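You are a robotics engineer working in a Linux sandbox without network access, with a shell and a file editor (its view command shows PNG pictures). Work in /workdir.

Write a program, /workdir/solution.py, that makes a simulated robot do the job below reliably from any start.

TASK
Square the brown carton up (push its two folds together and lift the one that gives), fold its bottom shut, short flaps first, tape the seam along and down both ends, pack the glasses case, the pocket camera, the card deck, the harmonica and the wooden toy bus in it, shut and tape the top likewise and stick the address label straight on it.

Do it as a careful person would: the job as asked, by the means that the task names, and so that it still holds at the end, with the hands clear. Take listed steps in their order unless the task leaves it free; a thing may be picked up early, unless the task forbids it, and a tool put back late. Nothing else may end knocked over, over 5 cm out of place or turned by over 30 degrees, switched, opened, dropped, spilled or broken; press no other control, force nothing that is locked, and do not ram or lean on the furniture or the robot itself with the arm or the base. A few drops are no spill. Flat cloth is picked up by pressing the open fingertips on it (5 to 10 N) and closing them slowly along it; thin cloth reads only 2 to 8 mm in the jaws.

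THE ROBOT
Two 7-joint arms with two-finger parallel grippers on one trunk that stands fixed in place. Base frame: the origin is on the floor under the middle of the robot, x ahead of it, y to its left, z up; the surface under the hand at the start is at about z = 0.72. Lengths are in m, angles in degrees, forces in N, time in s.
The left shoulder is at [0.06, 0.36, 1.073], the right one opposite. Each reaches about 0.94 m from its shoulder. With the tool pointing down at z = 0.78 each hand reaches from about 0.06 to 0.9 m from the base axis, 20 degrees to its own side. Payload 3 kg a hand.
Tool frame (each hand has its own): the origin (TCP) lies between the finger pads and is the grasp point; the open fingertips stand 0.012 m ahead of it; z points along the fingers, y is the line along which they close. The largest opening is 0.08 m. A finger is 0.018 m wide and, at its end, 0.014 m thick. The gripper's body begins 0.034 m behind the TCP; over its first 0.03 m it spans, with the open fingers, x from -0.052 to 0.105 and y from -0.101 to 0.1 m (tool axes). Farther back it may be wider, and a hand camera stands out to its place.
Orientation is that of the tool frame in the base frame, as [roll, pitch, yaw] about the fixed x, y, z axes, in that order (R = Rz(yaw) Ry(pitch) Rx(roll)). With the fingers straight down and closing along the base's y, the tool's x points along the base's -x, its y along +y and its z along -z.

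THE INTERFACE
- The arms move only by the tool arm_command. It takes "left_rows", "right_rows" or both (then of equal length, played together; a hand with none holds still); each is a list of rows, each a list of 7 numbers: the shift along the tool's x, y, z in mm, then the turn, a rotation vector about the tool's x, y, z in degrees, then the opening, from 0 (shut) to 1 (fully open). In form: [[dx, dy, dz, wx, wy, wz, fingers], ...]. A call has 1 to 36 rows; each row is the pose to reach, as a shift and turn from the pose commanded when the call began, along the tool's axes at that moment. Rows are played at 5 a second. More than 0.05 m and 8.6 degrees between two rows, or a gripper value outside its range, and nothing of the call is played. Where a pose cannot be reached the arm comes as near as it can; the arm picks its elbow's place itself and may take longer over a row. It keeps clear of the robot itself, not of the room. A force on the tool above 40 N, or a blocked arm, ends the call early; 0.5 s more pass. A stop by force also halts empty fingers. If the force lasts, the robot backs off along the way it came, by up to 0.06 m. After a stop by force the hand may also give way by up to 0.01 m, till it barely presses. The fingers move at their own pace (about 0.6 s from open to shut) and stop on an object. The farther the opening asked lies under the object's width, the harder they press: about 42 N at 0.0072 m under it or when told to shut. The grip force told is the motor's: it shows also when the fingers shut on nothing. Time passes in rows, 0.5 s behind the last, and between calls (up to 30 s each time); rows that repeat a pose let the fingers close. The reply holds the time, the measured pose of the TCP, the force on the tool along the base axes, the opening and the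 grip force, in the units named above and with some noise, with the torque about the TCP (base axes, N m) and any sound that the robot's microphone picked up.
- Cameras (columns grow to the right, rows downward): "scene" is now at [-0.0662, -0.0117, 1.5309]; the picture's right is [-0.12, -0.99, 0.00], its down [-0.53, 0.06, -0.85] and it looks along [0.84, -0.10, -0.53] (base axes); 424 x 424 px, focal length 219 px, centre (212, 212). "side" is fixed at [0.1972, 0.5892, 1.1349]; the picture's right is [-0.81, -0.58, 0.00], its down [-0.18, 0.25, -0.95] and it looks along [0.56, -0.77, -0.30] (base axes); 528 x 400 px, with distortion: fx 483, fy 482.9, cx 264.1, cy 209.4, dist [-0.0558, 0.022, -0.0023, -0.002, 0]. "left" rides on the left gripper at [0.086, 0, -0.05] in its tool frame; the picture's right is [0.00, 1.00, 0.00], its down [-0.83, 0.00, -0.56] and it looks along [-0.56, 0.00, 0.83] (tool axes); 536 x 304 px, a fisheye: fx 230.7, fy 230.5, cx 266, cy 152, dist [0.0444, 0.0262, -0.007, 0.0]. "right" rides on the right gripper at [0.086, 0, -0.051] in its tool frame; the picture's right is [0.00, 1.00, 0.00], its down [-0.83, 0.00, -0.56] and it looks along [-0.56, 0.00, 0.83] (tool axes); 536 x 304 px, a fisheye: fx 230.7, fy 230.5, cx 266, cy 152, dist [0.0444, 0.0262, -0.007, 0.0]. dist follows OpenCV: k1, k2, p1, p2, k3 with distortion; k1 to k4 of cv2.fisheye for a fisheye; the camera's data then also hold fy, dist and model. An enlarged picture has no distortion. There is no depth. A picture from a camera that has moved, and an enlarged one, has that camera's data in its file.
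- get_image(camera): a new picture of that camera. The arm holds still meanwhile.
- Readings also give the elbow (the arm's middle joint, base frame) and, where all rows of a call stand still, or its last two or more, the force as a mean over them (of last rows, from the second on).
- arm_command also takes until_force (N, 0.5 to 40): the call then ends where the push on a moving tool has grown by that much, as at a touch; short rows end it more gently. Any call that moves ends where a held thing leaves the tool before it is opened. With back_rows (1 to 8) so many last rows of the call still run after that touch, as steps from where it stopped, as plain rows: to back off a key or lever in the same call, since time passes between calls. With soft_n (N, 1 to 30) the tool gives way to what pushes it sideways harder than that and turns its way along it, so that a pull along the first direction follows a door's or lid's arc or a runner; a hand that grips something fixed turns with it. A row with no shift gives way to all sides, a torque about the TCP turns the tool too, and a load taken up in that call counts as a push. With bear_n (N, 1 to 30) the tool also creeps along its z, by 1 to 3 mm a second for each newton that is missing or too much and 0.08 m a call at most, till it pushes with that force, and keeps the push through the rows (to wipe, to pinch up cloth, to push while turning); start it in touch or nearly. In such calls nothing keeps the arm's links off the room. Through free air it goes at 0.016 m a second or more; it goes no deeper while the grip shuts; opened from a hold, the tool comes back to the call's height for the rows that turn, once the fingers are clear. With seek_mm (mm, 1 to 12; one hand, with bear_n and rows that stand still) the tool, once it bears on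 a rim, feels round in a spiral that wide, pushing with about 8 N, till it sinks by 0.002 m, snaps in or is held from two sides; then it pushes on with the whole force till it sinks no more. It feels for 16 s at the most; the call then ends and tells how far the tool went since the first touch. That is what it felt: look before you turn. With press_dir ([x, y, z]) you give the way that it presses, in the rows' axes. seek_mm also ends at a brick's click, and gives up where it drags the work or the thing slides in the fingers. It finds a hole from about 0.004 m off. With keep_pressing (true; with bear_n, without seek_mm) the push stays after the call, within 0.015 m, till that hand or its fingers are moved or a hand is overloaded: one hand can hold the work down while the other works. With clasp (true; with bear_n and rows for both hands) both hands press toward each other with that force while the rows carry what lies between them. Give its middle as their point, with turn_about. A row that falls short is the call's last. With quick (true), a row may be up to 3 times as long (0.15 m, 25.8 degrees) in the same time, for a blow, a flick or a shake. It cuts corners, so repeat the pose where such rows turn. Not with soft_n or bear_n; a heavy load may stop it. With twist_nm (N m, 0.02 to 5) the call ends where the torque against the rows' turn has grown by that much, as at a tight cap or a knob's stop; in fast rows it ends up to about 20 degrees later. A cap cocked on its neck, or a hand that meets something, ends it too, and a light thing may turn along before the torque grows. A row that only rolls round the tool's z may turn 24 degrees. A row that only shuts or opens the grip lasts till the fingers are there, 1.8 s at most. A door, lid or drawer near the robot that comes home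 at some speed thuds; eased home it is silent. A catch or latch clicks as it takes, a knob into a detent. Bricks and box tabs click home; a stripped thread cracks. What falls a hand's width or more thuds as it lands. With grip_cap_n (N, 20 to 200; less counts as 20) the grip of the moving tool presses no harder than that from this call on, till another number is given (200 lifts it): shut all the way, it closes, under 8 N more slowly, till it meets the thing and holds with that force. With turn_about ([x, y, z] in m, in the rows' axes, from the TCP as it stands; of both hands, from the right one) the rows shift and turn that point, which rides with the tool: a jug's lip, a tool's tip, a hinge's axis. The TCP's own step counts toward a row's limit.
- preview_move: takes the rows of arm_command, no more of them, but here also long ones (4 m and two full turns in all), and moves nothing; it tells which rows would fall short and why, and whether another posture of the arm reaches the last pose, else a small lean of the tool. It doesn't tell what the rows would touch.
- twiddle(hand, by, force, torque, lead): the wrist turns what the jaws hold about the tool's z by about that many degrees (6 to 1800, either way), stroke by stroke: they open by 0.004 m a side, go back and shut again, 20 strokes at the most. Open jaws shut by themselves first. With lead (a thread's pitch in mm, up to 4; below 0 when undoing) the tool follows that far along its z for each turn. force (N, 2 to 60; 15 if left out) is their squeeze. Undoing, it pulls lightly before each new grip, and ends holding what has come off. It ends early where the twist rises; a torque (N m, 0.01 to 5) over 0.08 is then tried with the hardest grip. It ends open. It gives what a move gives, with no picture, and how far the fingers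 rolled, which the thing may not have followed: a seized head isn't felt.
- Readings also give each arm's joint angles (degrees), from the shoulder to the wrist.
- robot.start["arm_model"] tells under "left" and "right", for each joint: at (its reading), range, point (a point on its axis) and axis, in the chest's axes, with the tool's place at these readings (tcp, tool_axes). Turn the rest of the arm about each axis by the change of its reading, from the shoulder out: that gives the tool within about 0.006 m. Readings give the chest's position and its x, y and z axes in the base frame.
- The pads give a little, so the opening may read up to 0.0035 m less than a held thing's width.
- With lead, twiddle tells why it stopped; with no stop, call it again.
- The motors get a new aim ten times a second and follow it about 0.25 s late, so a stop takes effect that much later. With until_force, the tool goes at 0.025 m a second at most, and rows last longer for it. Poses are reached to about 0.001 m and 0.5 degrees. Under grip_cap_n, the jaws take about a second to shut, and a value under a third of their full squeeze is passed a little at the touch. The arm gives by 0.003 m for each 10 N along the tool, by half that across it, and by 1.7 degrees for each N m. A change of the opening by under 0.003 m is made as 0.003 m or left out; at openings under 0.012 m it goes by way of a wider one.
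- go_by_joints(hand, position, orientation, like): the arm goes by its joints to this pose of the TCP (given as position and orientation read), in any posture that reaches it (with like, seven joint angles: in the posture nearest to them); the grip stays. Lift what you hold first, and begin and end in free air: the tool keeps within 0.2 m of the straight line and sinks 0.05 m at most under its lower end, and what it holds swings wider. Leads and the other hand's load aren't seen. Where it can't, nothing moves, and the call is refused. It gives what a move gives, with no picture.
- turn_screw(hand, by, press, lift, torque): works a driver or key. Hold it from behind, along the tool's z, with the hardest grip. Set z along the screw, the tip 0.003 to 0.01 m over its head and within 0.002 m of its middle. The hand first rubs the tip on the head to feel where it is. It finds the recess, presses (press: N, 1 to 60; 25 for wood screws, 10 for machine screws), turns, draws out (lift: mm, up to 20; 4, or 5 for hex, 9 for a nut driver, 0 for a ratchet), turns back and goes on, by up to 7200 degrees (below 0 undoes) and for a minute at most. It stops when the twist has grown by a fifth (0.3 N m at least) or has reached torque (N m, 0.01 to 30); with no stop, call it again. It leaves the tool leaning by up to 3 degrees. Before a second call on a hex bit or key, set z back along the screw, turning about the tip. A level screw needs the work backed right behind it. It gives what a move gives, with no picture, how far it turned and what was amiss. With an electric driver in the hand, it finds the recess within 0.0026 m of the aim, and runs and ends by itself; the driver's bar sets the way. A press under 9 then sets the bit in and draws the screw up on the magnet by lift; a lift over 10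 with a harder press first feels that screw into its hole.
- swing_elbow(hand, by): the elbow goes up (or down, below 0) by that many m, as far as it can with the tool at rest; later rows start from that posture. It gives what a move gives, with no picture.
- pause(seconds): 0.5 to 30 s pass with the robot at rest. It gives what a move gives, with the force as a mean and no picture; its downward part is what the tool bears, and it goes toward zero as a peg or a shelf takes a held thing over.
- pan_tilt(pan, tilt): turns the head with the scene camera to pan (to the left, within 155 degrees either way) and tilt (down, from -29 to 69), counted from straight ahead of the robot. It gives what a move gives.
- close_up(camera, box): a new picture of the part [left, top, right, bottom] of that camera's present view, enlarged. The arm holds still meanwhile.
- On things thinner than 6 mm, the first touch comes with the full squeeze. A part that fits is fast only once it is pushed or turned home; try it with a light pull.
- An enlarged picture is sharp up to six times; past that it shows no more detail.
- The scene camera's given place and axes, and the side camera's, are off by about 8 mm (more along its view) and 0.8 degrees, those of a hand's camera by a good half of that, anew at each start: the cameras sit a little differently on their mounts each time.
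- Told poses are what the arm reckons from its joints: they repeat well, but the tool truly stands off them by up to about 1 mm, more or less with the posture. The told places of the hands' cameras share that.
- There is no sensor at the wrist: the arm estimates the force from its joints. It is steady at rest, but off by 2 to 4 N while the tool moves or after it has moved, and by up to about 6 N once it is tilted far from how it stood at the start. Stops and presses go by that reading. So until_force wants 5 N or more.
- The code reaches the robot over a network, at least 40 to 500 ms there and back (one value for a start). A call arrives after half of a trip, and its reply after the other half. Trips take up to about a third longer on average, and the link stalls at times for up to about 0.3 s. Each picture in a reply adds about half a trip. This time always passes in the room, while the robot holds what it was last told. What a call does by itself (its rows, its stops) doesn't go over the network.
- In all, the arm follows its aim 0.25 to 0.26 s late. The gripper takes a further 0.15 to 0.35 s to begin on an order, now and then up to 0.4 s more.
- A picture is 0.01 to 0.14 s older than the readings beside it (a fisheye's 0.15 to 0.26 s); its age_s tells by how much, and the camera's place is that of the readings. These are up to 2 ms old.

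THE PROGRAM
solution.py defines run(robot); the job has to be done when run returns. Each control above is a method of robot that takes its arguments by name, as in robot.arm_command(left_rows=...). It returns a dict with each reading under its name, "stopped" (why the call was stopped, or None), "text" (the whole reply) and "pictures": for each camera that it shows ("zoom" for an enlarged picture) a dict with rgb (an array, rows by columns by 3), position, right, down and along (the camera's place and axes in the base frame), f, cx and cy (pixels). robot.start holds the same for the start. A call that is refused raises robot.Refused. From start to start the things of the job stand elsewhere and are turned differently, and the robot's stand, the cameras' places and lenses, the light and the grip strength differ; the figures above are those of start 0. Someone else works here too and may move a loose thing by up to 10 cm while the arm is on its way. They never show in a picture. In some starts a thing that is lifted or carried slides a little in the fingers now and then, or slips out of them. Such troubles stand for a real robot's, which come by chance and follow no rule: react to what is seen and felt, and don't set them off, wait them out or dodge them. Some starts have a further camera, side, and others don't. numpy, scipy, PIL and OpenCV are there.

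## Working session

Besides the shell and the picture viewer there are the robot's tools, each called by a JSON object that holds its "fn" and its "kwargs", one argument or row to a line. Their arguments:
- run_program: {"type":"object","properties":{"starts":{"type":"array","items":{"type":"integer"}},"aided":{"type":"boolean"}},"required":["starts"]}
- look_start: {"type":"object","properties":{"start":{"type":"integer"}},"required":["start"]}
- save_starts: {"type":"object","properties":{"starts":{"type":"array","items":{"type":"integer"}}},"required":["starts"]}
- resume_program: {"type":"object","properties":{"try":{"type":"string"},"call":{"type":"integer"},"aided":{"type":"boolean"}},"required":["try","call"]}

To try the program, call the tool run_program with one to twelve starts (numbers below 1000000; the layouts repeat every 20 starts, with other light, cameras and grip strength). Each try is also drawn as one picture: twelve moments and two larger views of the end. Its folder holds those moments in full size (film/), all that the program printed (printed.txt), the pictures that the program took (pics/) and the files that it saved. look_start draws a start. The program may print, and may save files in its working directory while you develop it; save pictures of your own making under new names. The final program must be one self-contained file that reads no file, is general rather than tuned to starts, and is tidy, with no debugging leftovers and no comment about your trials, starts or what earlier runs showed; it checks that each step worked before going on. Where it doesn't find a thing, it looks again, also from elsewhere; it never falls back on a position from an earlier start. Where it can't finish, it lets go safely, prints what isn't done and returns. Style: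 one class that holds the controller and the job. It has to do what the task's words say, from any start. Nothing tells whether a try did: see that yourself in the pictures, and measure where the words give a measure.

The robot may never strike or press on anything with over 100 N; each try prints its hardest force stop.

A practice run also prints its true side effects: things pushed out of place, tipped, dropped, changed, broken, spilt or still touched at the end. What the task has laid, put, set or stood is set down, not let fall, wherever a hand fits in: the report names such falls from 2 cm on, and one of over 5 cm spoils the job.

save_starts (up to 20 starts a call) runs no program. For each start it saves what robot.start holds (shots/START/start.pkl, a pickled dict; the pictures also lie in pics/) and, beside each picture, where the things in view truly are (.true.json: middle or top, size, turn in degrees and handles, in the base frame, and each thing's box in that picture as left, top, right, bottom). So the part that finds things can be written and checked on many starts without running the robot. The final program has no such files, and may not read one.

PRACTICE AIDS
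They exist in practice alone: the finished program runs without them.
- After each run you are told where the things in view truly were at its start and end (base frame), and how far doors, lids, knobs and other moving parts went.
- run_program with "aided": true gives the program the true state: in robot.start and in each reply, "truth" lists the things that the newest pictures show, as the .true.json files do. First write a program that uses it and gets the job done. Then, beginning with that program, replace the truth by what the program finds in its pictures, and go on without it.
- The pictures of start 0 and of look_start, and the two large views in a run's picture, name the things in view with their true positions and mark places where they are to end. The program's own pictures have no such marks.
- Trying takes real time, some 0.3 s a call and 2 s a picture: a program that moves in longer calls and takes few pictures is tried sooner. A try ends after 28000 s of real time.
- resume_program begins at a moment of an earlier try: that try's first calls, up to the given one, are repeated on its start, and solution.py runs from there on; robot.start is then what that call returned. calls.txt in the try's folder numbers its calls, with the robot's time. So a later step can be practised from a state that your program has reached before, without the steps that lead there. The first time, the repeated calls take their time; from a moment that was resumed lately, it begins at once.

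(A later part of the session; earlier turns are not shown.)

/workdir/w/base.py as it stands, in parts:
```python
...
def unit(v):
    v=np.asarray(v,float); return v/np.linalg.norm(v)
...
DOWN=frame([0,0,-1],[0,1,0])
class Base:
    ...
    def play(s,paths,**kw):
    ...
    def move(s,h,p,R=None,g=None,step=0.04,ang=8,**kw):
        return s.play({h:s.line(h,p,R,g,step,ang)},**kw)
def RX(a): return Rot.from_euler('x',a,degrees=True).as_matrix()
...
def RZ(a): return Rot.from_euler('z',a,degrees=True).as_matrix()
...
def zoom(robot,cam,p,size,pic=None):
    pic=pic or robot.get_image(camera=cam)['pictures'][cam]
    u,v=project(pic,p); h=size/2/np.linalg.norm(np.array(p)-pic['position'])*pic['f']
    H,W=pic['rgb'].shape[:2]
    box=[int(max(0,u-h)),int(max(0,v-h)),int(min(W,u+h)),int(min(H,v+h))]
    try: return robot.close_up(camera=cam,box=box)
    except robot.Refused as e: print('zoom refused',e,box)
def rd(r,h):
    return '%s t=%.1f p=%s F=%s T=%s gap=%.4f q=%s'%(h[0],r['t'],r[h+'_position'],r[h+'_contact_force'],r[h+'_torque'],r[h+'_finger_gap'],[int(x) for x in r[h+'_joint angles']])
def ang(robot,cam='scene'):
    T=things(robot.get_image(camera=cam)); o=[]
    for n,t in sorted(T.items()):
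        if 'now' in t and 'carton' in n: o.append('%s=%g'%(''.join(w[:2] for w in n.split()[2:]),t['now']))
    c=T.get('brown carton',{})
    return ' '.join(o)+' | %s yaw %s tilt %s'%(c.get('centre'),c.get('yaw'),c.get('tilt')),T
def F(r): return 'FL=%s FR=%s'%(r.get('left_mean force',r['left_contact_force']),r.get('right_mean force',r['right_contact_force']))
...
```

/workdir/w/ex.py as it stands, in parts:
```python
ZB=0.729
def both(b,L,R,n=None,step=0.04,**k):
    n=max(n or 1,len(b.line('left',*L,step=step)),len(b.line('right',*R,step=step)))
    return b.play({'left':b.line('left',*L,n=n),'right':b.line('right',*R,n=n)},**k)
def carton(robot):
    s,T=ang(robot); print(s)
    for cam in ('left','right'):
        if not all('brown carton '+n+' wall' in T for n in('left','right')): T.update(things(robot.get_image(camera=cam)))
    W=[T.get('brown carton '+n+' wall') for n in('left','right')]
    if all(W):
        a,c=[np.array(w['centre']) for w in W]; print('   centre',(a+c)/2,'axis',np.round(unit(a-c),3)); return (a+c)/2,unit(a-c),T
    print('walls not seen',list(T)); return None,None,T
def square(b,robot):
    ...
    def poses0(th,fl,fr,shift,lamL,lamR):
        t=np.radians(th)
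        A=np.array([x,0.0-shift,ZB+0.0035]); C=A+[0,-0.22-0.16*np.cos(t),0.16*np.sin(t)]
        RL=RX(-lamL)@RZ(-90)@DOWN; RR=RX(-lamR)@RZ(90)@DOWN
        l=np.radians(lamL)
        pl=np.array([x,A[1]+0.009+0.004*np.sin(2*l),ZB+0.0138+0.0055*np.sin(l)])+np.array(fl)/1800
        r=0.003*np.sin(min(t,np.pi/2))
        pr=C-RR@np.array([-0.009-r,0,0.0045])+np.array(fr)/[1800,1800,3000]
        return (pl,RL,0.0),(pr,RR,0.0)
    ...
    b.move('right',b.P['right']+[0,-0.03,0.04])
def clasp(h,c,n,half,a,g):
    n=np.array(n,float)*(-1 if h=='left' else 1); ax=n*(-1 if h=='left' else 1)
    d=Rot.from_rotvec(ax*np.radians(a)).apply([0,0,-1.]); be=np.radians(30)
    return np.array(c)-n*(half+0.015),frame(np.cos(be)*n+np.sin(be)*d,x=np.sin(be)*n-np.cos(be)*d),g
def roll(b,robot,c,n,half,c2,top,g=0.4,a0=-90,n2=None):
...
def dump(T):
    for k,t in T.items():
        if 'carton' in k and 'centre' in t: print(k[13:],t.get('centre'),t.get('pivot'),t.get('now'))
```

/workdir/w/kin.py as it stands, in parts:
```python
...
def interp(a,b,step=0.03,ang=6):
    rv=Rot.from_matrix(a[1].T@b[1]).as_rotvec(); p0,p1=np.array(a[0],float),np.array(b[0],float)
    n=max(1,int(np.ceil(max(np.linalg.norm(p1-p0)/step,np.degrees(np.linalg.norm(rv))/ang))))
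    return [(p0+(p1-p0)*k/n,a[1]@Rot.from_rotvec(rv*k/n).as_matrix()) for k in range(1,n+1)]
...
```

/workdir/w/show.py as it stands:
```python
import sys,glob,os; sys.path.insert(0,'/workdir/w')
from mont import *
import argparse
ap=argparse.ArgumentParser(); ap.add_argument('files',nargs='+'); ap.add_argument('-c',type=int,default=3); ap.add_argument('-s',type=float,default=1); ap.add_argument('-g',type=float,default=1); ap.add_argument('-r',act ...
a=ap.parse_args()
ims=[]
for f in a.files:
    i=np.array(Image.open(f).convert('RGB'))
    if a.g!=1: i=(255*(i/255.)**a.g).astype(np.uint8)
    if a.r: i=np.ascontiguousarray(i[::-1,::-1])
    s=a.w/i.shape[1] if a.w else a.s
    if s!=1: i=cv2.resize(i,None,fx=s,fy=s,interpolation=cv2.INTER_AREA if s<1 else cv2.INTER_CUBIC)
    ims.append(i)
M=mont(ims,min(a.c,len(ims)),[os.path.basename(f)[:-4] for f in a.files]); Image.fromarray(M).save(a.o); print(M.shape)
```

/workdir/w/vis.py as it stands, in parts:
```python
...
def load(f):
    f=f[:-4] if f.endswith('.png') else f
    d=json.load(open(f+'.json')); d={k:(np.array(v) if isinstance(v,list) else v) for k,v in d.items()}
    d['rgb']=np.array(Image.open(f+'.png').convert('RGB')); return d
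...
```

```bash
cd /workdir; cut -c1-200 runs/022*/printed.txt runs/023*/printed.txt
```

```text
start {'name': 'brown carton', 'centre': [0.711, -0.132, 0.731], 'size': [0.22, 0.101, 0.004], 'yaw': -91.0, 'tilt': 0, 'foot_top_z': [0.729, 0.732]}
FL=[2.5, 7.6, -2.6] FR=[1.7, -6.4, 8.3] babofl=0 bawa=91.3 frbofl=0 lebofl=0 letofl=0 lewa=88.7 ribofl=-0 riwa=88.7 | [0.71, -0.226, 0.736] yaw -91.0 tilt 3
FL=[2.4, 0.8, -1.4] FR=[1.2, 1.3, 1.4] babofl=0.3 bawa=45.8 frbofl=0.2 lewa=134.2 ribofl=0 ritofl=0 riwa=134.2 | [0.711, -0.221, 0.731] yaw -91.0 tilt 0
FL=[2.36, 0.92, -1.58] FR=[0.88, 0.89, 0.66]
babofl=0.3 batofl=0.2 bawa=89.9 lebofl=0.1 letofl=-0.2 lewa=90.1 ribofl=0 riwa=90.1 | [0.711, -0.22, 0.731] yaw -91.0 tilt 0
   centre [ 0.711 -0.22   0.813] axis [0.027 1.    0.   ]
clasp FL=[2.37, 13.92, 1.72] FR=[1.18, -11.83, -2.49] 89.8 | [0.711, -0.22, 0.731] yaw -92.0 tilt 0
0.845 FL=[1.73, 12.81, 0.97] FR=[1.95, -11.13, -1.73] 89.8 | [0.711, -0.22, 0.731] yaw -92.0 tilt 0
0.86 FL=[1.31, 14.33, 1.31] FR=[0.83, -11.85, -0.5] 89.9 | [0.711, -0.22, 0.731] yaw -92.0 tilt 0
0.89 FL=[1.58, 12.65, 1.46] FR=[1.42, -11.75, -2.93] 90.1 | [0.711, -0.22, 0.731] yaw -91.0 tilt 0
0.92 FL=[2.7, 12.81, -0.51] FR=[1.57, -10.15, -0.28] 90 | [0.711, -0.22, 0.731] yaw -91.0 tilt 0
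-20 FL=[2.57, 12.0, 0.69] FR=[1.53, -10.3, -2.13] 89.2 | [0.689, -0.217, 0.742] yaw -92.0 tilt 5
10 FL=[2.02, 12.38, 1.11] FR=[0.24, -10.38, -1.3] 89 | [0.665, -0.214, 0.762] yaw -90.0 tilt 14
40 FL=[1.09, 4.04, 11.48] FR=[-2.41, -6.11, 10.79] 87.6 | [0.652, -0.213, 0.747] yaw -91.0 tilt 10
start {'name': 'brown carton', 'centre': [0.705, -0.11, 0.731], 'size': [0.22, 0.101, 0.004], 'yaw': -90.0, 'tilt': 0, 'foot_top_z': [0.729, 0.732]}
NOTE stopped in row 28 (left hand): the force on the tool passed its limit at 40 N (the readings are from after the stop); the commanded pose is now the measured one
FL=[1.6, 2.5, -2.0] FR=[-0.9, -1.9, 1.2] babofl=0 bawa=123.1 frbofl=0 lebofl=0 letofl=0 lewa=56.9 ribofl=-0 riwa=56.9 | [0.705, -0.176, 0.733] yaw -90.0 tilt 1
Traceback (most recent call last):
  File "solution.py", line 143, in run
    square(b,robot)
    ~~~~~~^^^^^^^^^
  File "solution.py", line 119, in square
    r=b.play({'left':PL,'right':PR}); print(F(r),ang(robot)[0])
  File "solution.py", line 32, in play
    s.last=s.r.arm_command(**{h+'_rows':s.rows(h,p[i:i+36]) for h,p in paths.items()},**kw)
           ~~~~~~~~~~~~~~~^^^^^^^^^^^^^^^^^^^^^^^^^^^^^^^^^^^^^^^^^^^^^^^^^^^^^^^^^^^^^^^^^
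Refused: row 1 steps farther than a row can; nothing movedcut: 'runs/023*/printed.txt': No such file or directory
```

```bash
cd /workdir
sed -i 's/def clasp(h,c,n,half,a,g):/def clasp(h,c,n,half,a,g,be=30):/; s/be=np.radians(30)/be=np.radians(be)/; s/return np.array(c)-n\*(half+0.015)/return np.array(c)-n*(half+0.012*np.cos(be)+0.009*np.sin(be))/' w/ex.py
cat w/base.py w/ex.py > solution.py; cat >> solution.py <<'EOF'
def run(robot):
    b=Base(robot)
    c=np.array([0.709,-0.197,0.853]); n=unit([0.018,1,0]); half=0.1135
    for be,g,a,mode in ((30,0.4,-35,0),(30,0.0,-35,0),(30,0.9,-35,0),(15,0.9,-35,0),(15,0.4,-35,0),(4,0.9,-35,0),(4,0.4,-35,0),(30,0.9,-35,1)):
        C=lambda c,half:(clasp('left',c,n,half,a,g,be),clasp('right',c,n,half,a,g,be))
        both(b,*C(c,half+0.015),n=5); both(b,*C(c,half-(0.0005 if mode else 0.0055)),step=0.005)
        kw=dict(clasp=True,bear_n=10) if mode else {}
        hh=half-(0.0005 if mode else 0.0055)
        if mode: both(b,*C(c,hh),n=8,**kw)
        both(b,*C(c+[0,0,0.02],hh),step=0.005,**kw); r=robot.pause(seconds=1.0)
        print(be,g,a,mode,F(r),'d=%.4f'%(r['left_position'][1]-r['right_position'][1]),ang(robot)[0].split('|')[1])
        both(b,*C(c,hh),step=0.005); both(b,*C(c,half+0.015),step=0.005)
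EOF
```

```text
(no output)
```

{"fn": "resume_program", "kwargs": {
  "try": "020_start1",
  "call": 16,
  "aided": true
}}

```text
start 1: the program ran to its end; ended at 148 s after 57 calls; force stops 0; side effects: none; picture: runs/023_start1/film.png
truly, at the start (base frame, m): brown carton middle [0.705, -0.11, 0.731], turned -90.0 degrees; glasses case middle [0.87, 0.12, 0.746], turned -90.0 degrees; brown carton inside top [0.66, -0.11, 0.812], turned -90.0 degrees; pocket camera middle [0.77, 0.195, 0.743], turned -90.0 degrees; card deck middle [0.77, 0.074, 0.738], turned -90.0 degrees; harmonica middle [0.66, 0.12, 0.739], turned -90.0 degrees; wooden toy bus middle [0.695, -0.465, 0.746], turned -90.0 degrees; address label middle [0.825, -0.475, 0.804], turned -90.0 degrees; brown carton back bottom flap middle [0.614, -0.27, 0.74], turned to 0.0 degrees (shut 90.0, open 0.0); brown carton front bottom flap middle [0.614, -0.11, 0.731], turned to 0.0 degrees (shut 90.0, open 0.0); brown carton left bottom flap middle [0.618, -0.08, 0.737], turned to 0.0 degrees (shut 90.0, open 0.0); brown carton back wall middle [0.705, -0.27, 0.74], turned to 178.0 degrees (shut 90.0, open 0.0); brown carton left wall middle [0.705, -0.08, 0.737], turned to 2.0 degrees (shut 90.0, open 0.0); green work board middle [0.735, -0.21, 0.724], turned -90.0 degrees; brown carton back top flap middle [0.796, -0.27, 0.74], turned to 0.0 degrees (shut 90.0, open 0.0); brown carton left top flap middle [0.792, -0.08, 0.737], turned to 0.0 degrees (shut 90.0, open 0.0)
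truly, at the end (base frame, m): brown carton middle [0.71, -0.197, 0.731], turned -91.0 degrees; glasses case middle [0.87, 0.12, 0.746], turned -90.0 degrees; pocket camera middle [0.77, 0.195, 0.743], turned -90.0 degrees; card deck middle [0.77, 0.074, 0.738], turned -90.0 degrees; harmonica middle [0.66, 0.12, 0.739], turned -90.0 degrees; brown carton left wall middle [0.713, -0.085, 0.813], turned to 90.0 degrees (shut 90.0, open 0.0); brown carton right wall middle [0.708, -0.308, 0.813], turned to 90.0 degrees (shut 90.0, open 0.0); brown carton left bottom flap middle [0.625, -0.083, 0.813], turned to 0.0 degrees (shut 90.0, open 0.0); brown carton right bottom flap middle [0.621, -0.306, 0.812], turned to 0.0 degrees (shut 90.0, open 0.0); brown carton right top flap middle [0.795, -0.31, 0.812], turned to 0.0 degrees (shut 90.0, open 0.0); brown carton left top flap middle [0.8, -0.086, 0.813], turned to -0.2 degrees (shut 90.0, open 0.0); brown carton back wall middle [0.71, -0.196, 0.894], turned to 90.0 degrees (shut 90.0, open 0.0); brown carton back bottom flap middle [0.619, -0.194, 0.894], turned to 0.4 degrees (shut 90.0, open 0.0); brown carton back top flap middle [0.802, -0.198, 0.894], turned to 0.2 degrees (shut 90.0, open 0.0); green work board middle [0.735, -0.21, 0.724], turned -90.0 degrees; brown carton front bottom flap middle [0.619, -0.195, 0.731], turned to 0.1 degrees (shut 90.0, open 0.0)
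truly, parts that move: brown carton back bottom flap turns from 90 (shut) to 0 (open) degrees: 0 at the start, 0 to 0.4 on the way, 0.4 at the end; brown carton front bottom flap turns from 90 (shut) to 0 (open) degrees: 0 at the start, 0 to 0.1 on the way, 0.1 at the end; brown carton left bottom flap turns from 90 (shut) to 0 (open) degrees: 0 at the start, 0 to 0 on the way, 0 at the end; brown carton back wall turns from 90 (shut) to 0 (open) degrees: 178 at the start, 89.4 to 178 on the way, 90 at the end; brown carton left wall turns from 90 (shut) to 0 (open) degrees: 2 at the start, 2 to 90.6 on the way, 90 at the end; brown carton back top flap turns from 90 (shut) to 0 (open) degrees: 0 at the start, 0 to 0.2 on the way, 0.2 at the end; brown carton left top flap turns from 90 (shut) to 0 (open) degrees: 0 at the start, -0.2 to 0 on the way, -0.2 at the end; brown carton right bottom flap turns from 90 (shut) to 0 (open) degrees: 0 at the start, 0 to 0 on the way, 0 at the end
30 0.4 -35 0 FL=[-0.15, 7.84, -0.2] FR=[2.52, -9.13, -1.44] d=0.2565  [0.709, -0.196, 0.731] yaw -91.0 tilt 0
30 0.0 -35 0 FL=[-0.18, 8.29, -0.58] FR=[1.96, -8.85, -1.53] d=0.2565  [0.709, -0.196, 0.731] yaw -91.0 tilt 0
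30 0.9 -35 0 FL=[-1.5, 7.04, -0.89] FR=[1.44, -7.42, -2.73] d=0.2557  [0.709, -0.196, 0.731] yaw -91.0 tilt 0
15 0.9 -35 0 FL=[-0.85, 8.17, -1.23] FR=[3.25, -10.51, -2.56] d=0.2547  [0.71, -0.197, 0.75] yaw -91.0 tilt 0
15 0.4 -35 0 FL=[-0.69, 8.86, -0.84] FR=[2.44, -9.31, -2.86] d=0.2545  [0.709, -0.197, 0.751] yaw -91.0 tilt 0
4 0.9 -35 0 FL=[-1.99, 9.08, -0.58] FR=[3.35, -10.62, -3.86] d=0.2522  [0.71, -0.197, 0.75] yaw -91.0 tilt 0
4 0.4 -35 0 FL=[-1.84, 7.61, -1.21] FR=[3.27, -8.36, -2.49] d=0.2520  [0.711, -0.196, 0.75] yaw -91.0 tilt 0
30 0.9 -35 1 FL=[-0.54, 9.38, 0.13] FR=[2.64, -9.64, -1.68] d=0.2548  [0.71, -0.197, 0.731] yaw -91.0 tilt 0
```

```bash
cd /workdir
cat w/base.py w/ex.py > solution.py; cat >> solution.py <<'EOF'
def run(robot):
    b=Base(robot); top=0.7405
    b.move('left',[0.69,-0.04,0.80],RX(-10)@RZ(-90)@DOWN,0.0); b.move('left',[0.69,-0.04,0.742],step=0.008)
    def drag(name,R,y=-0.3,g=0.0):
        pts=np.array([[sx*0.009,sy*(0.014+g*0.04),0.012] for sx in(-1,1) for sy in(-1,1)]); h=-(pts@R.T)[:,2].min()
        p=np.array([0.68,y,top+h]); b.move('right',p+[0,0,0.02],R,g); b.move('right',p-[0,0,0.006],step=0.006); o=[]
        for dx in(0.03,-0.03):
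            r=b.move('right',b.P['right']+[dx,0,0],step=0.006); r=robot.pause(seconds=0.5); o.append(np.array(r['right_mean force']))
        print(name,'N=%.1f mu=%.2f'%((o[0][2]+o[1][2])/2,(o[1][0]-o[0][0])/(o[0][2]+o[1][2])),'h=%.4f'%(r['right_position'][2]-top),ang(robot)[0].split('|')[1])
        b.move('right',p+[0,0,0.02])
    for a in (0,15,21,26,32,45): drag('y%d'%a,RX(a)@RZ(-90)@DOWN,-0.26)
    for a in (6,14,24): drag('x%d'%a,RX(a)@DOWN,-0.26)
    b.move('left',[0.6,0.1,0.95])
    drag('free carton',RZ(-90)@DOWN,-0.19)
EOF
```

```text
(no output)
```

{"fn": "run_program", "kwargs": {
  "starts": [1],
  "aided": true
}}

```text
start 1: the program ran to its end; ended at 109 s after 83 calls; force stops 0; side effects: none; picture: runs/024_start1/film.png
truly, at the start (base frame, m): brown carton middle [0.705, -0.11, 0.731], turned -90.0 degrees; glasses case middle [0.87, 0.12, 0.746], turned -90.0 degrees; brown carton inside top [0.66, -0.11, 0.812], turned -90.0 degrees; pocket camera middle [0.77, 0.195, 0.743], turned -90.0 degrees; card deck middle [0.77, 0.074, 0.738], turned -90.0 degrees; harmonica middle [0.66, 0.12, 0.739], turned -90.0 degrees; wooden toy bus middle [0.695, -0.465, 0.746], turned -90.0 degrees; address label middle [0.825, -0.475, 0.804], turned -90.0 degrees; brown carton back bottom flap middle [0.614, -0.27, 0.74], turned to 0.0 degrees (shut 90.0, open 0.0); brown carton front bottom flap middle [0.614, -0.11, 0.731], turned to 0.0 degrees (shut 90.0, open 0.0); brown carton left bottom flap middle [0.618, -0.08, 0.737], turned to 0.0 degrees (shut 90.0, open 0.0); brown carton back wall middle [0.705, -0.27, 0.74], turned to 178.0 degrees (shut 90.0, open 0.0); brown carton left wall middle [0.705, -0.08, 0.737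], turned to 2.0 degrees (shut 90.0, open 0.0); green work board middle [0.735, -0.21, 0.724], turned -90.0 degrees; brown carton back top flap middle [0.796, -0.27, 0.74], turned to 0.0 degrees (shut 90.0, open 0.0); brown carton left top flap middle [0.792, -0.08, 0.737], turned to 0.0 degrees (shut 90.0, open 0.0)
truly, at the end (base frame, m): brown carton middle [0.709, -0.107, 0.731], turned -87.0 degrees; glasses case middle [0.871, 0.12, 0.746], turned -90.0 degrees; brown carton inside top [0.665, -0.11, 0.812], turned -87.0 degrees; pocket camera middle [0.771, 0.195, 0.743], turned -90.0 degrees; card deck middle [0.77, 0.074, 0.738], turned -90.0 degrees; harmonica middle [0.661, 0.12, 0.739], turned -90.0 degrees; wooden toy bus middle [0.695, -0.465, 0.746], turned -90.0 degrees; address label middle [0.825, -0.475, 0.804], turned -90.0 degrees; green work board middle [0.735, -0.21, 0.724], turned -90.0 degrees; brown carton back wall middle [0.719, -0.267, 0.74], turned to 178.0 degrees (shut 90.0, open 0.0); brown carton back bottom flap middle [0.627, -0.272, 0.74], turned to 0.0 degrees (shut 90.0, open 0.0); brown carton front bottom flap middle [0.618, -0.113, 0.731], turned to 0.4 degrees (shut 90.0, open 0.0); brown carton left wall middle [0.708, -0.077, 0.737], turned to 2.0 degrees (shut 90.0, open 0.0); brown carton left bottom flap middle [0.62, -0.082, 0.738], turned to -0.2 degrees (shut 90.0, open 0.0); brown carton back top flap middle [0.81, -0.262, 0.74], turned to 0.0 degrees (shut 90.0, open 0.0); brown carton front top flap middle [0.801, -0.102, 0.731], turned to 0.0 degrees (shut 90.0, open 0.0)
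truly, parts that move: brown carton back bottom flap turns from 90 (shut) to 0 (open) degrees: 0 at the start, 0 to 0 on the way, 0 at the end; brown carton front bottom flap turns from 90 (shut) to 0 (open) degrees: 0 at the start, 0 to 0.4 on the way, 0.4 at the end; brown carton left bottom flap turns from 90 (shut) to 0 (open) degrees: 0 at the start, -0.2 to 0 on the way, -0.2 at the end; brown carton back wall turns from 90 (shut) to 0 (open) degrees: 178 at the start, 178 to 178 on the way, 178 at the end; brown carton left wall turns from 90 (shut) to 0 (open) degrees: 2 at the start, 2 to 2 on the way, 2 at the end; brown carton back top flap turns from 90 (shut) to 0 (open) degrees: 0 at the start, 0 to 0 on the way, 0 at the end; brown carton left top flap turns from 90 (shut) to 0 (open) degrees: 0 at the start, 0 to 0 on the way, 0 at the end; brown carton front top flap turns from 90 (shut) to 0 (open) degrees: 0 at the start, 0 to 0 on the way, 0 at the end
y0 N=14.5 mu=0.76 h=0.0136  [0.708, -0.112, 0.731] yaw -89.0 tilt 0
y15 N=15.2 mu=0.68 h=0.0155  [0.709, -0.112, 0.731] yaw -89.0 tilt 0
y21 N=14.7 mu=0.72 h=0.0159  [0.709, -0.112, 0.731] yaw -88.0 tilt 0
y26 N=14.3 mu=0.69 h=0.0163  [0.708, -0.113, 0.731] yaw -89.0 tilt 0
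y32 N=15.1 mu=0.69 h=0.0166  [0.705, -0.114, 0.731] yaw -91.0 tilt 0
y45 N=17.1 mu=0.67 h=0.0161  [0.702, -0.115, 0.731] yaw -93.0 tilt 0
x6 N=12.9 mu=0.90 h=0.0143  [0.706, -0.113, 0.731] yaw -91.0 tilt 0
x14 N=13.4 mu=0.84 h=0.0155  [0.709, -0.112, 0.731] yaw -88.0 tilt 0
x24 N=13.0 mu=1.00 h=0.0170  [0.712, -0.112, 0.731] yaw -87.0 tilt 0
free carton N=14.0 mu=0.59 h=0.0136  [0.713, -0.107, 0.731] yaw -87.0 tilt 0
```

```bash
cd /workdir
python - <<'EOF'
import json,glob,collections
D=collections.defaultdict(list)
for s in range(20):
    seen=set()
    for f in glob.glob(f'shots/{s}/pics/*.true.json'):
        t=json.load(open(f)); t=t['things'] if isinstance(t,dict) else t
        for x in t:
            if x['name'] not in seen and 'centre' in x and 'carton' not in x['name']:
                seen.add(x['name']); D[x['name']].append((s,x['centre'],x.get('size'),x.get('axis'),x.get('handles')))
for k,v in D.items():
    c=v[0][1]
    if c[1]<0.5 or 'drawer' in k: print(k,len(v),v[0][1:], v[-1][1] if 'drawer' in k else '')
EOF
python w/show.py shots/{1,2,7,12}/pics/000_scene.png -c 4 -w 424 -g 0.5
```

```text
glasses case 20 ([0.886, 0.111, 0.746], [0.145, 0.054, 0.034], None, None) 
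pocket camera 20 ([0.788, 0.188, 0.743], [0.094, 0.055, 0.028], None, None) 
card deck 20 ([0.785, 0.067, 0.738], [0.088, 0.057, 0.019], None, None) 
harmonica 20 ([0.676, 0.116, 0.739], [0.1, 0.027, 0.02], None, None) 
wooden toy bus 20 ([0.697, -0.47, 0.746], [0.09, 0.039, 0.034], None, None) 
address label 20 ([0.827, -0.483, 0.804], [0.076, 0.114, 0.0], None, None) 
green work board 18 ([0.743, -0.216, 0.724], [0.94, 0.38, 0.009], None, None) 
small soap dish 4 ([0.785, 0.43, 0.732], [0.054, 0.054, 0.024], None, None) 
shampoo bottle 1 ([0.89, 0.435, 0.764], [0.03, 0.03, 0.088], None, None) 
top bedroom chest drawer 1 ([0.15, -0.771, 1.037], None, [0.0, 1.0, 0.0], [[0.15, -0.597, 1.065]]) [0.15, -0.771, 1.037]
second bedroom chest drawer 1 ([0.15, -0.771, 0.816], None, [0.0, 1.0, 0.0], [[0.15, -0.597, 0.844]]) [0.15, -0.771, 0.816]
(424, 1696, 3)
```

View /workdir/w/v.png

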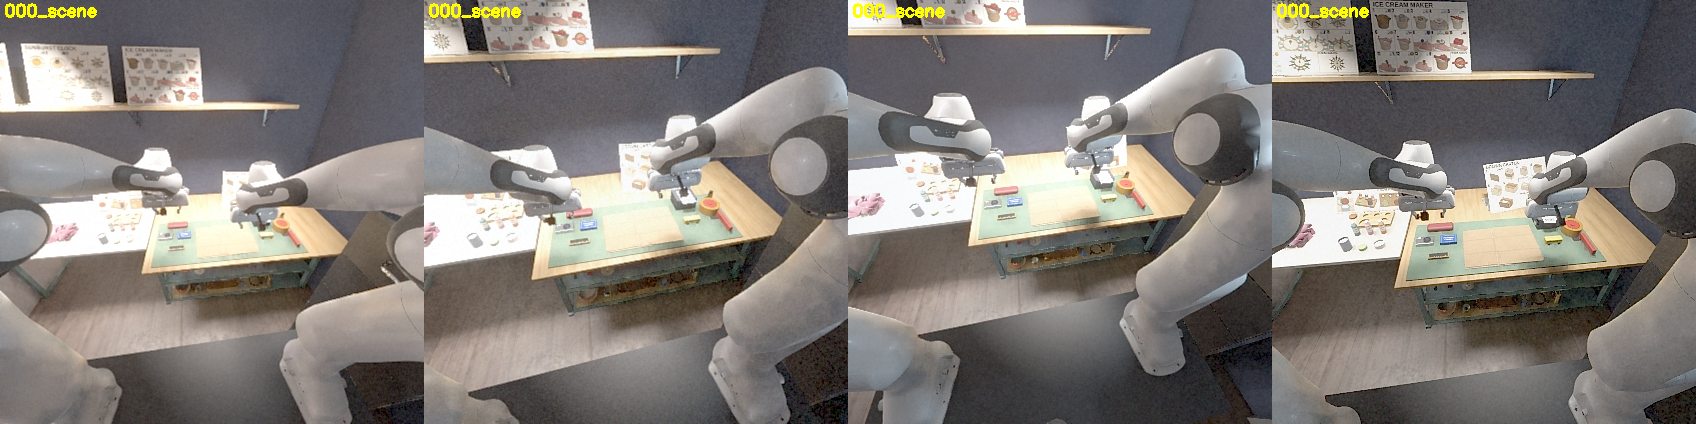

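```bash
cd /workdir; python - <<'EOF'
s=open('w/ex.py').read()
s=s.replace("be=30):","be=12):").replace("ZB+0.0138+0.0055*np.sin(l)","ZB+0.012*np.cos(l)+0.009*np.sin(l)+np.interp(th,[25,50],[0.002,0.006])")
open('w/ex.py','w').write(s)
EOF
cat w/base.py w/ex.py > solution.py; cat >> solution.py <<'EOF'
def run(robot):
    b=Base(robot)
    c,n,T=carton(robot); n=unit([n[0],n[1],0])
    roll(b,robot,np.array([c[0],c[1],0.84]),n,0.1135,np.array([0.68+0.0275,-0.13,ZB+0.131]),0.92,g=0.9,a0=-45,n2=np.array([0,1.,0]))
    print(b.last['right_elbow'],b.last['right_joint angles'],b.last['left_joint angles'])
    both(b,([0.6,0.15,1.1],DOWN,0.0),([0.64,-0.36,1.1],DOWN,0.5))
    c,n,T=carton(robot)
    zoom(robot,'scene',[0.66,-0.13,0.86],0.45)
    # yaw
    n=unit([n[0],n[1],0]); psi0=np.degrees(np.arctan2(n[1],n[0]))-90
    def pin(psi,z,g,cc=c): return np.array([cc[0],cc[1],z])+RZ(psi)@[0,-0.112,0],RZ(psi)@DOWN,g
    b.move('right',*pin(psi0,1.04,0.4)); b.move('right',*pin(psi0,0.98,0.4),step=0.02); r=b.play({'right':[pin(psi0,0.98,0.0)]*5},grip_cap_n=20); print(rd(r,'right'))
    b.move('right',*pin(psi0,0.982,0.0))
    c2=np.array([0.68,-0.12,0])
    b.play({'right':[pin(psi0+(-90-psi0)*k/18,0.982,0.0,c+(c2-c)*k/18) for k in range(1,19)]})
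    b.move('right',*pin(-90,0.98,0.0,c2)); b.play({'right':[pin(-90,0.98,0.3,c2)]*4}); b.move('right',*pin(-90,1.05,0.3,c2))
    b.move('right',[0.6,-0.33,1.1])
    c,n,T=carton(robot); dump(T)
    zoom(robot,'scene',[0.66,-0.13,0.86],0.45)
EOF
```

```text
(no output)
```

{"fn": "resume_program", "kwargs": {
  "try": "018_start1",
  "call": 12,
  "aided": true
}}

```text
start 1: the program ran to its end; ended at 106 s after 31 calls; force stops 0; side effects: none; picture: runs/025_start1/film.png
truly, at the start (base frame, m): brown carton middle [0.705, -0.11, 0.731], turned -90.0 degrees; glasses case middle [0.87, 0.12, 0.746], turned -90.0 degrees; brown carton inside top [0.66, -0.11, 0.812], turned -90.0 degrees; pocket camera middle [0.77, 0.195, 0.743], turned -90.0 degrees; card deck middle [0.77, 0.074, 0.738], turned -90.0 degrees; harmonica middle [0.66, 0.12, 0.739], turned -90.0 degrees; wooden toy bus middle [0.695, -0.465, 0.746], turned -90.0 degrees; address label middle [0.825, -0.475, 0.804], turned -90.0 degrees; brown carton back bottom flap middle [0.614, -0.27, 0.74], turned to 0.0 degrees (shut 90.0, open 0.0); brown carton front bottom flap middle [0.614, -0.11, 0.731], turned to 0.0 degrees (shut 90.0, open 0.0); brown carton left bottom flap middle [0.618, -0.08, 0.737], turned to 0.0 degrees (shut 90.0, open 0.0); brown carton back wall middle [0.705, -0.27, 0.74], turned to 178.0 degrees (shut 90.0, open 0.0); brown carton left wall middle [0.705, -0.08, 0.737], turned to 2.0 degrees (shut 90.0, open 0.0); green work board middle [0.735, -0.21, 0.724], turned -90.0 degrees; brown carton back top flap middle [0.796, -0.27, 0.74], turned to 0.0 degrees (shut 90.0, open 0.0); brown carton left top flap middle [0.792, -0.08, 0.737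], turned to 0.0 degrees (shut 90.0, open 0.0)
truly, at the end (base frame, m): brown carton middle [0.666, 0.007, 0.86], turned -156.0 degrees; glasses case middle [0.87, 0.12, 0.746], turned -90.0 degrees; brown carton inside top [0.7, -0.067, 0.905], turned -156.0 degrees; pocket camera middle [0.77, 0.195, 0.743], turned -90.0 degrees; card deck middle [0.791, 0.077, 0.738], turned -72.0 degrees; harmonica middle [0.66, 0.12, 0.739], turned -90.0 degrees; wooden toy bus middle [0.695, -0.465, 0.746], turned -90.0 degrees; address label middle [0.825, -0.475, 0.804], turned -90.0 degrees; brown carton front bottom flap middle [0.666, 0.007, 0.952], turned to 0.0 degrees (shut 90.0, open 0.0); brown carton back bottom flap middle [0.669, -0.156, 0.952], turned to 0.4 degrees (shut 90.0, open 0.0); brown carton right bottom flap middle [0.566, -0.12, 0.948], turned to 0.2 degrees (shut 90.0, open 0.0); brown carton left bottom flap middle [0.77, -0.029, 0.948], turned to 0.0 degrees (shut 90.0, open 0.0); brown carton back wall middle [0.669, -0.156, 0.86], turned to 113.9 degrees (shut 90.0, open 0.0); brown carton right wall middle [0.565, -0.12, 0.86], turned to 66.1 degrees (shut 90.0, open 0.0); brown carton left wall middle [0.77, -0.029, 0.86], turned to 66.1 degrees (shut 90.0, open 0.0); brown carton front top flap middle [0.666, 0.007, 0.769], turned to 0.1 degrees (shut 90.0, open 0.0)
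truly, parts that move: brown carton back bottom flap turns from 90 (shut) to 0 (open) degrees: 0 at the start, 0 to 0.4 on the way, 0.4 at the end; brown carton front bottom flap turns from 90 (shut) to 0 (open) degrees: 0 at the start, 0 to 0 on the way, 0 at the end; brown carton left bottom flap turns from 90 (shut) to 0 (open) degrees: 0 at the start, 0 to 0 on the way, 0 at the end; brown carton back wall turns from 90 (shut) to 0 (open) degrees: 178 at the start, 89.4 to 178 on the way, 113.9 at the end; brown carton left wall turns from 90 (shut) to 0 (open) degrees: 2 at the start, 2 to 90.6 on the way, 66.1 at the end; brown carton back top flap turns from 90 (shut) to 0 (open) degrees: 0 at the start, 0 to 0.2 on the way, 0.2 at the end; brown carton left top flap turns from 90 (shut) to 0 (open) degrees: 0 at the start, -0.2 to 0 on the way, -0.2 at the end; brown carton right bottom flap turns from 90 (shut) to 0 (open) degrees: 0 at the start, -0.7 to 0.3 on the way, 0.2 at the end
babofl=0.4 batofl=0.2 bawa=90.6 frbofl=0 lebofl=0 letofl=-0.2 lewa=89.4 ribofl=0 riwa=89.4 | [0.709, -0.196, 0.731] yaw -91.0 tilt 0
   centre [ 0.709 -0.197  0.813] axis [0.018 1.    0.   ]
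clasp FL=[-2.37, 10.42, 1.98] FR=[1.88, -11.32, 0.04] batofl=0.2 bawa=89.7 lebofl=0 letofl=-0.2 lewa=90.3 ribofl=0 ritofl=0 riwa=90.3 | [0.71, -0.198, 0.731] yaw -91.0 tilt 0
rolled FL=[-0.78, 8.19, 0.99] FR=[3.8, -11.62, -1.65]
batofl=0.2 bawa=89.4 lebofl=0 letofl=-0.2 lewa=90.6 ribofl=0 ritofl=0 riwa=90.6 | [0.599, -0.129, 0.918] yaw -91.0 tilt 90
   centre [ 0.6815 -0.129   0.9185] axis [0.013 1.    0.004]
down FL=[-1.92, 9.74, 3.12] FR=[3.18, -10.75, 3.94]
[0.3291, -0.406, 1.2529] [-6.1, 42.3, -12.0, 83.8, 74.7, 108.1, 94.4] [-22.1, 47.2, 42.5, 90.6, 59.4, 65.9, 102.7]
babofl=0.4 bawa=90 frbofl=0 lebofl=0 letofl=-0.2 lewa=90 ribofl=0 ritofl=0 riwa=90 | [0.598, -0.129, 0.86] yaw -90.0 tilt 90
   centre [ 0.6805 -0.129   0.86  ] axis [0.004 1.    0.   ]
r t=95.2 p=[0.6793, -0.2408, 0.9801] F=[0.8, -0.6, -0.4] T=[0.05, 0.17, 0.0] gap=0.0035 q=[20, 19, -10, 106, 4, 54, 8]
babofl=0.4 bawa=113.9 frbofl=0 frtofl=0.1 lebofl=0 lewa=66.1 ribofl=0.2 riwa=66.1 | [0.666, 0.007, 0.86] yaw -156.0 tilt 90
   centre [ 0.6675 -0.0745  0.86  ] axis [0.914 0.406 0.   ]
 [0.666, 0.007, 0.86] None None
front bottom flap [0.666, 0.007, 0.952] [0.666, 0.007, 0.911] 0.0
back bottom flap [0.669, -0.156, 0.952] [0.669, -0.156, 0.911] 0.4
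right bottom flap [0.566, -0.12, 0.948] [0.565, -0.12, 0.907] 0.2
left bottom flap [0.77, -0.029, 0.948] [0.77, -0.029, 0.907] 0.0
back wall [0.669, -0.156, 0.86] [0.568, -0.2, 0.86] 113.9
right wall [0.565, -0.12, 0.86] [0.567, -0.04, 0.86] 66.1
left wall [0.77, -0.029, 0.86] [0.769, -0.109, 0.86] 66.1
front top flap [0.666, 0.007, 0.769] [0.666, 0.007, 0.81] 0.1
```

```bash
cd /workdir; cut -c1-200 runs/025_start1/printed.txt | head -8; tail -2 runs/025_start1/calls.txt; python w/show.py runs/025_start1/pics/*zoom.png -c 3 -w 500
```

```text
babofl=0.4 batofl=0.2 bawa=90.6 frbofl=0 lebofl=0 letofl=-0.2 lewa=89.4 ribofl=0 riwa=89.4 | [0.709, -0.196, 0.731] yaw -91.0 tilt 0
   centre [ 0.709 -0.197  0.813] axis [0.018 1.    0.   ]
clasp FL=[-2.37, 10.42, 1.98] FR=[1.88, -11.32, 0.04] batofl=0.2 bawa=89.7 lebofl=0 letofl=-0.2 lewa=90.3 ribofl=0 ritofl=0 riwa=90.3 | [0.71, -0.198, 0.731] yaw -91.0 tilt 0
rolled FL=[-0.78, 8.19, 0.99] FR=[3.8, -11.62, -1.65]
batofl=0.2 bawa=89.4 lebofl=0 letofl=-0.2 lewa=90.6 ribofl=0 ritofl=0 riwa=90.6 | [0.599, -0.129, 0.918] yaw -91.0 tilt 90
   centre [ 0.6815 -0.129   0.9185] axis [0.013 1.    0.004]
down FL=[-1.92, 9.74, 3.12] FR=[3.18, -10.75, 3.94]
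[0.3291, -0.406, 1.2529] [-6.1, 42.3, -12.0, 83.8, 74.7, 108.1, 94.4] [-22.1, 47.2, 42.5, 90.6, 59.4, 65.9, 102.7]
42 106.0 s get_image
43 106.1 s close_up
(500, 1000, 3)
```

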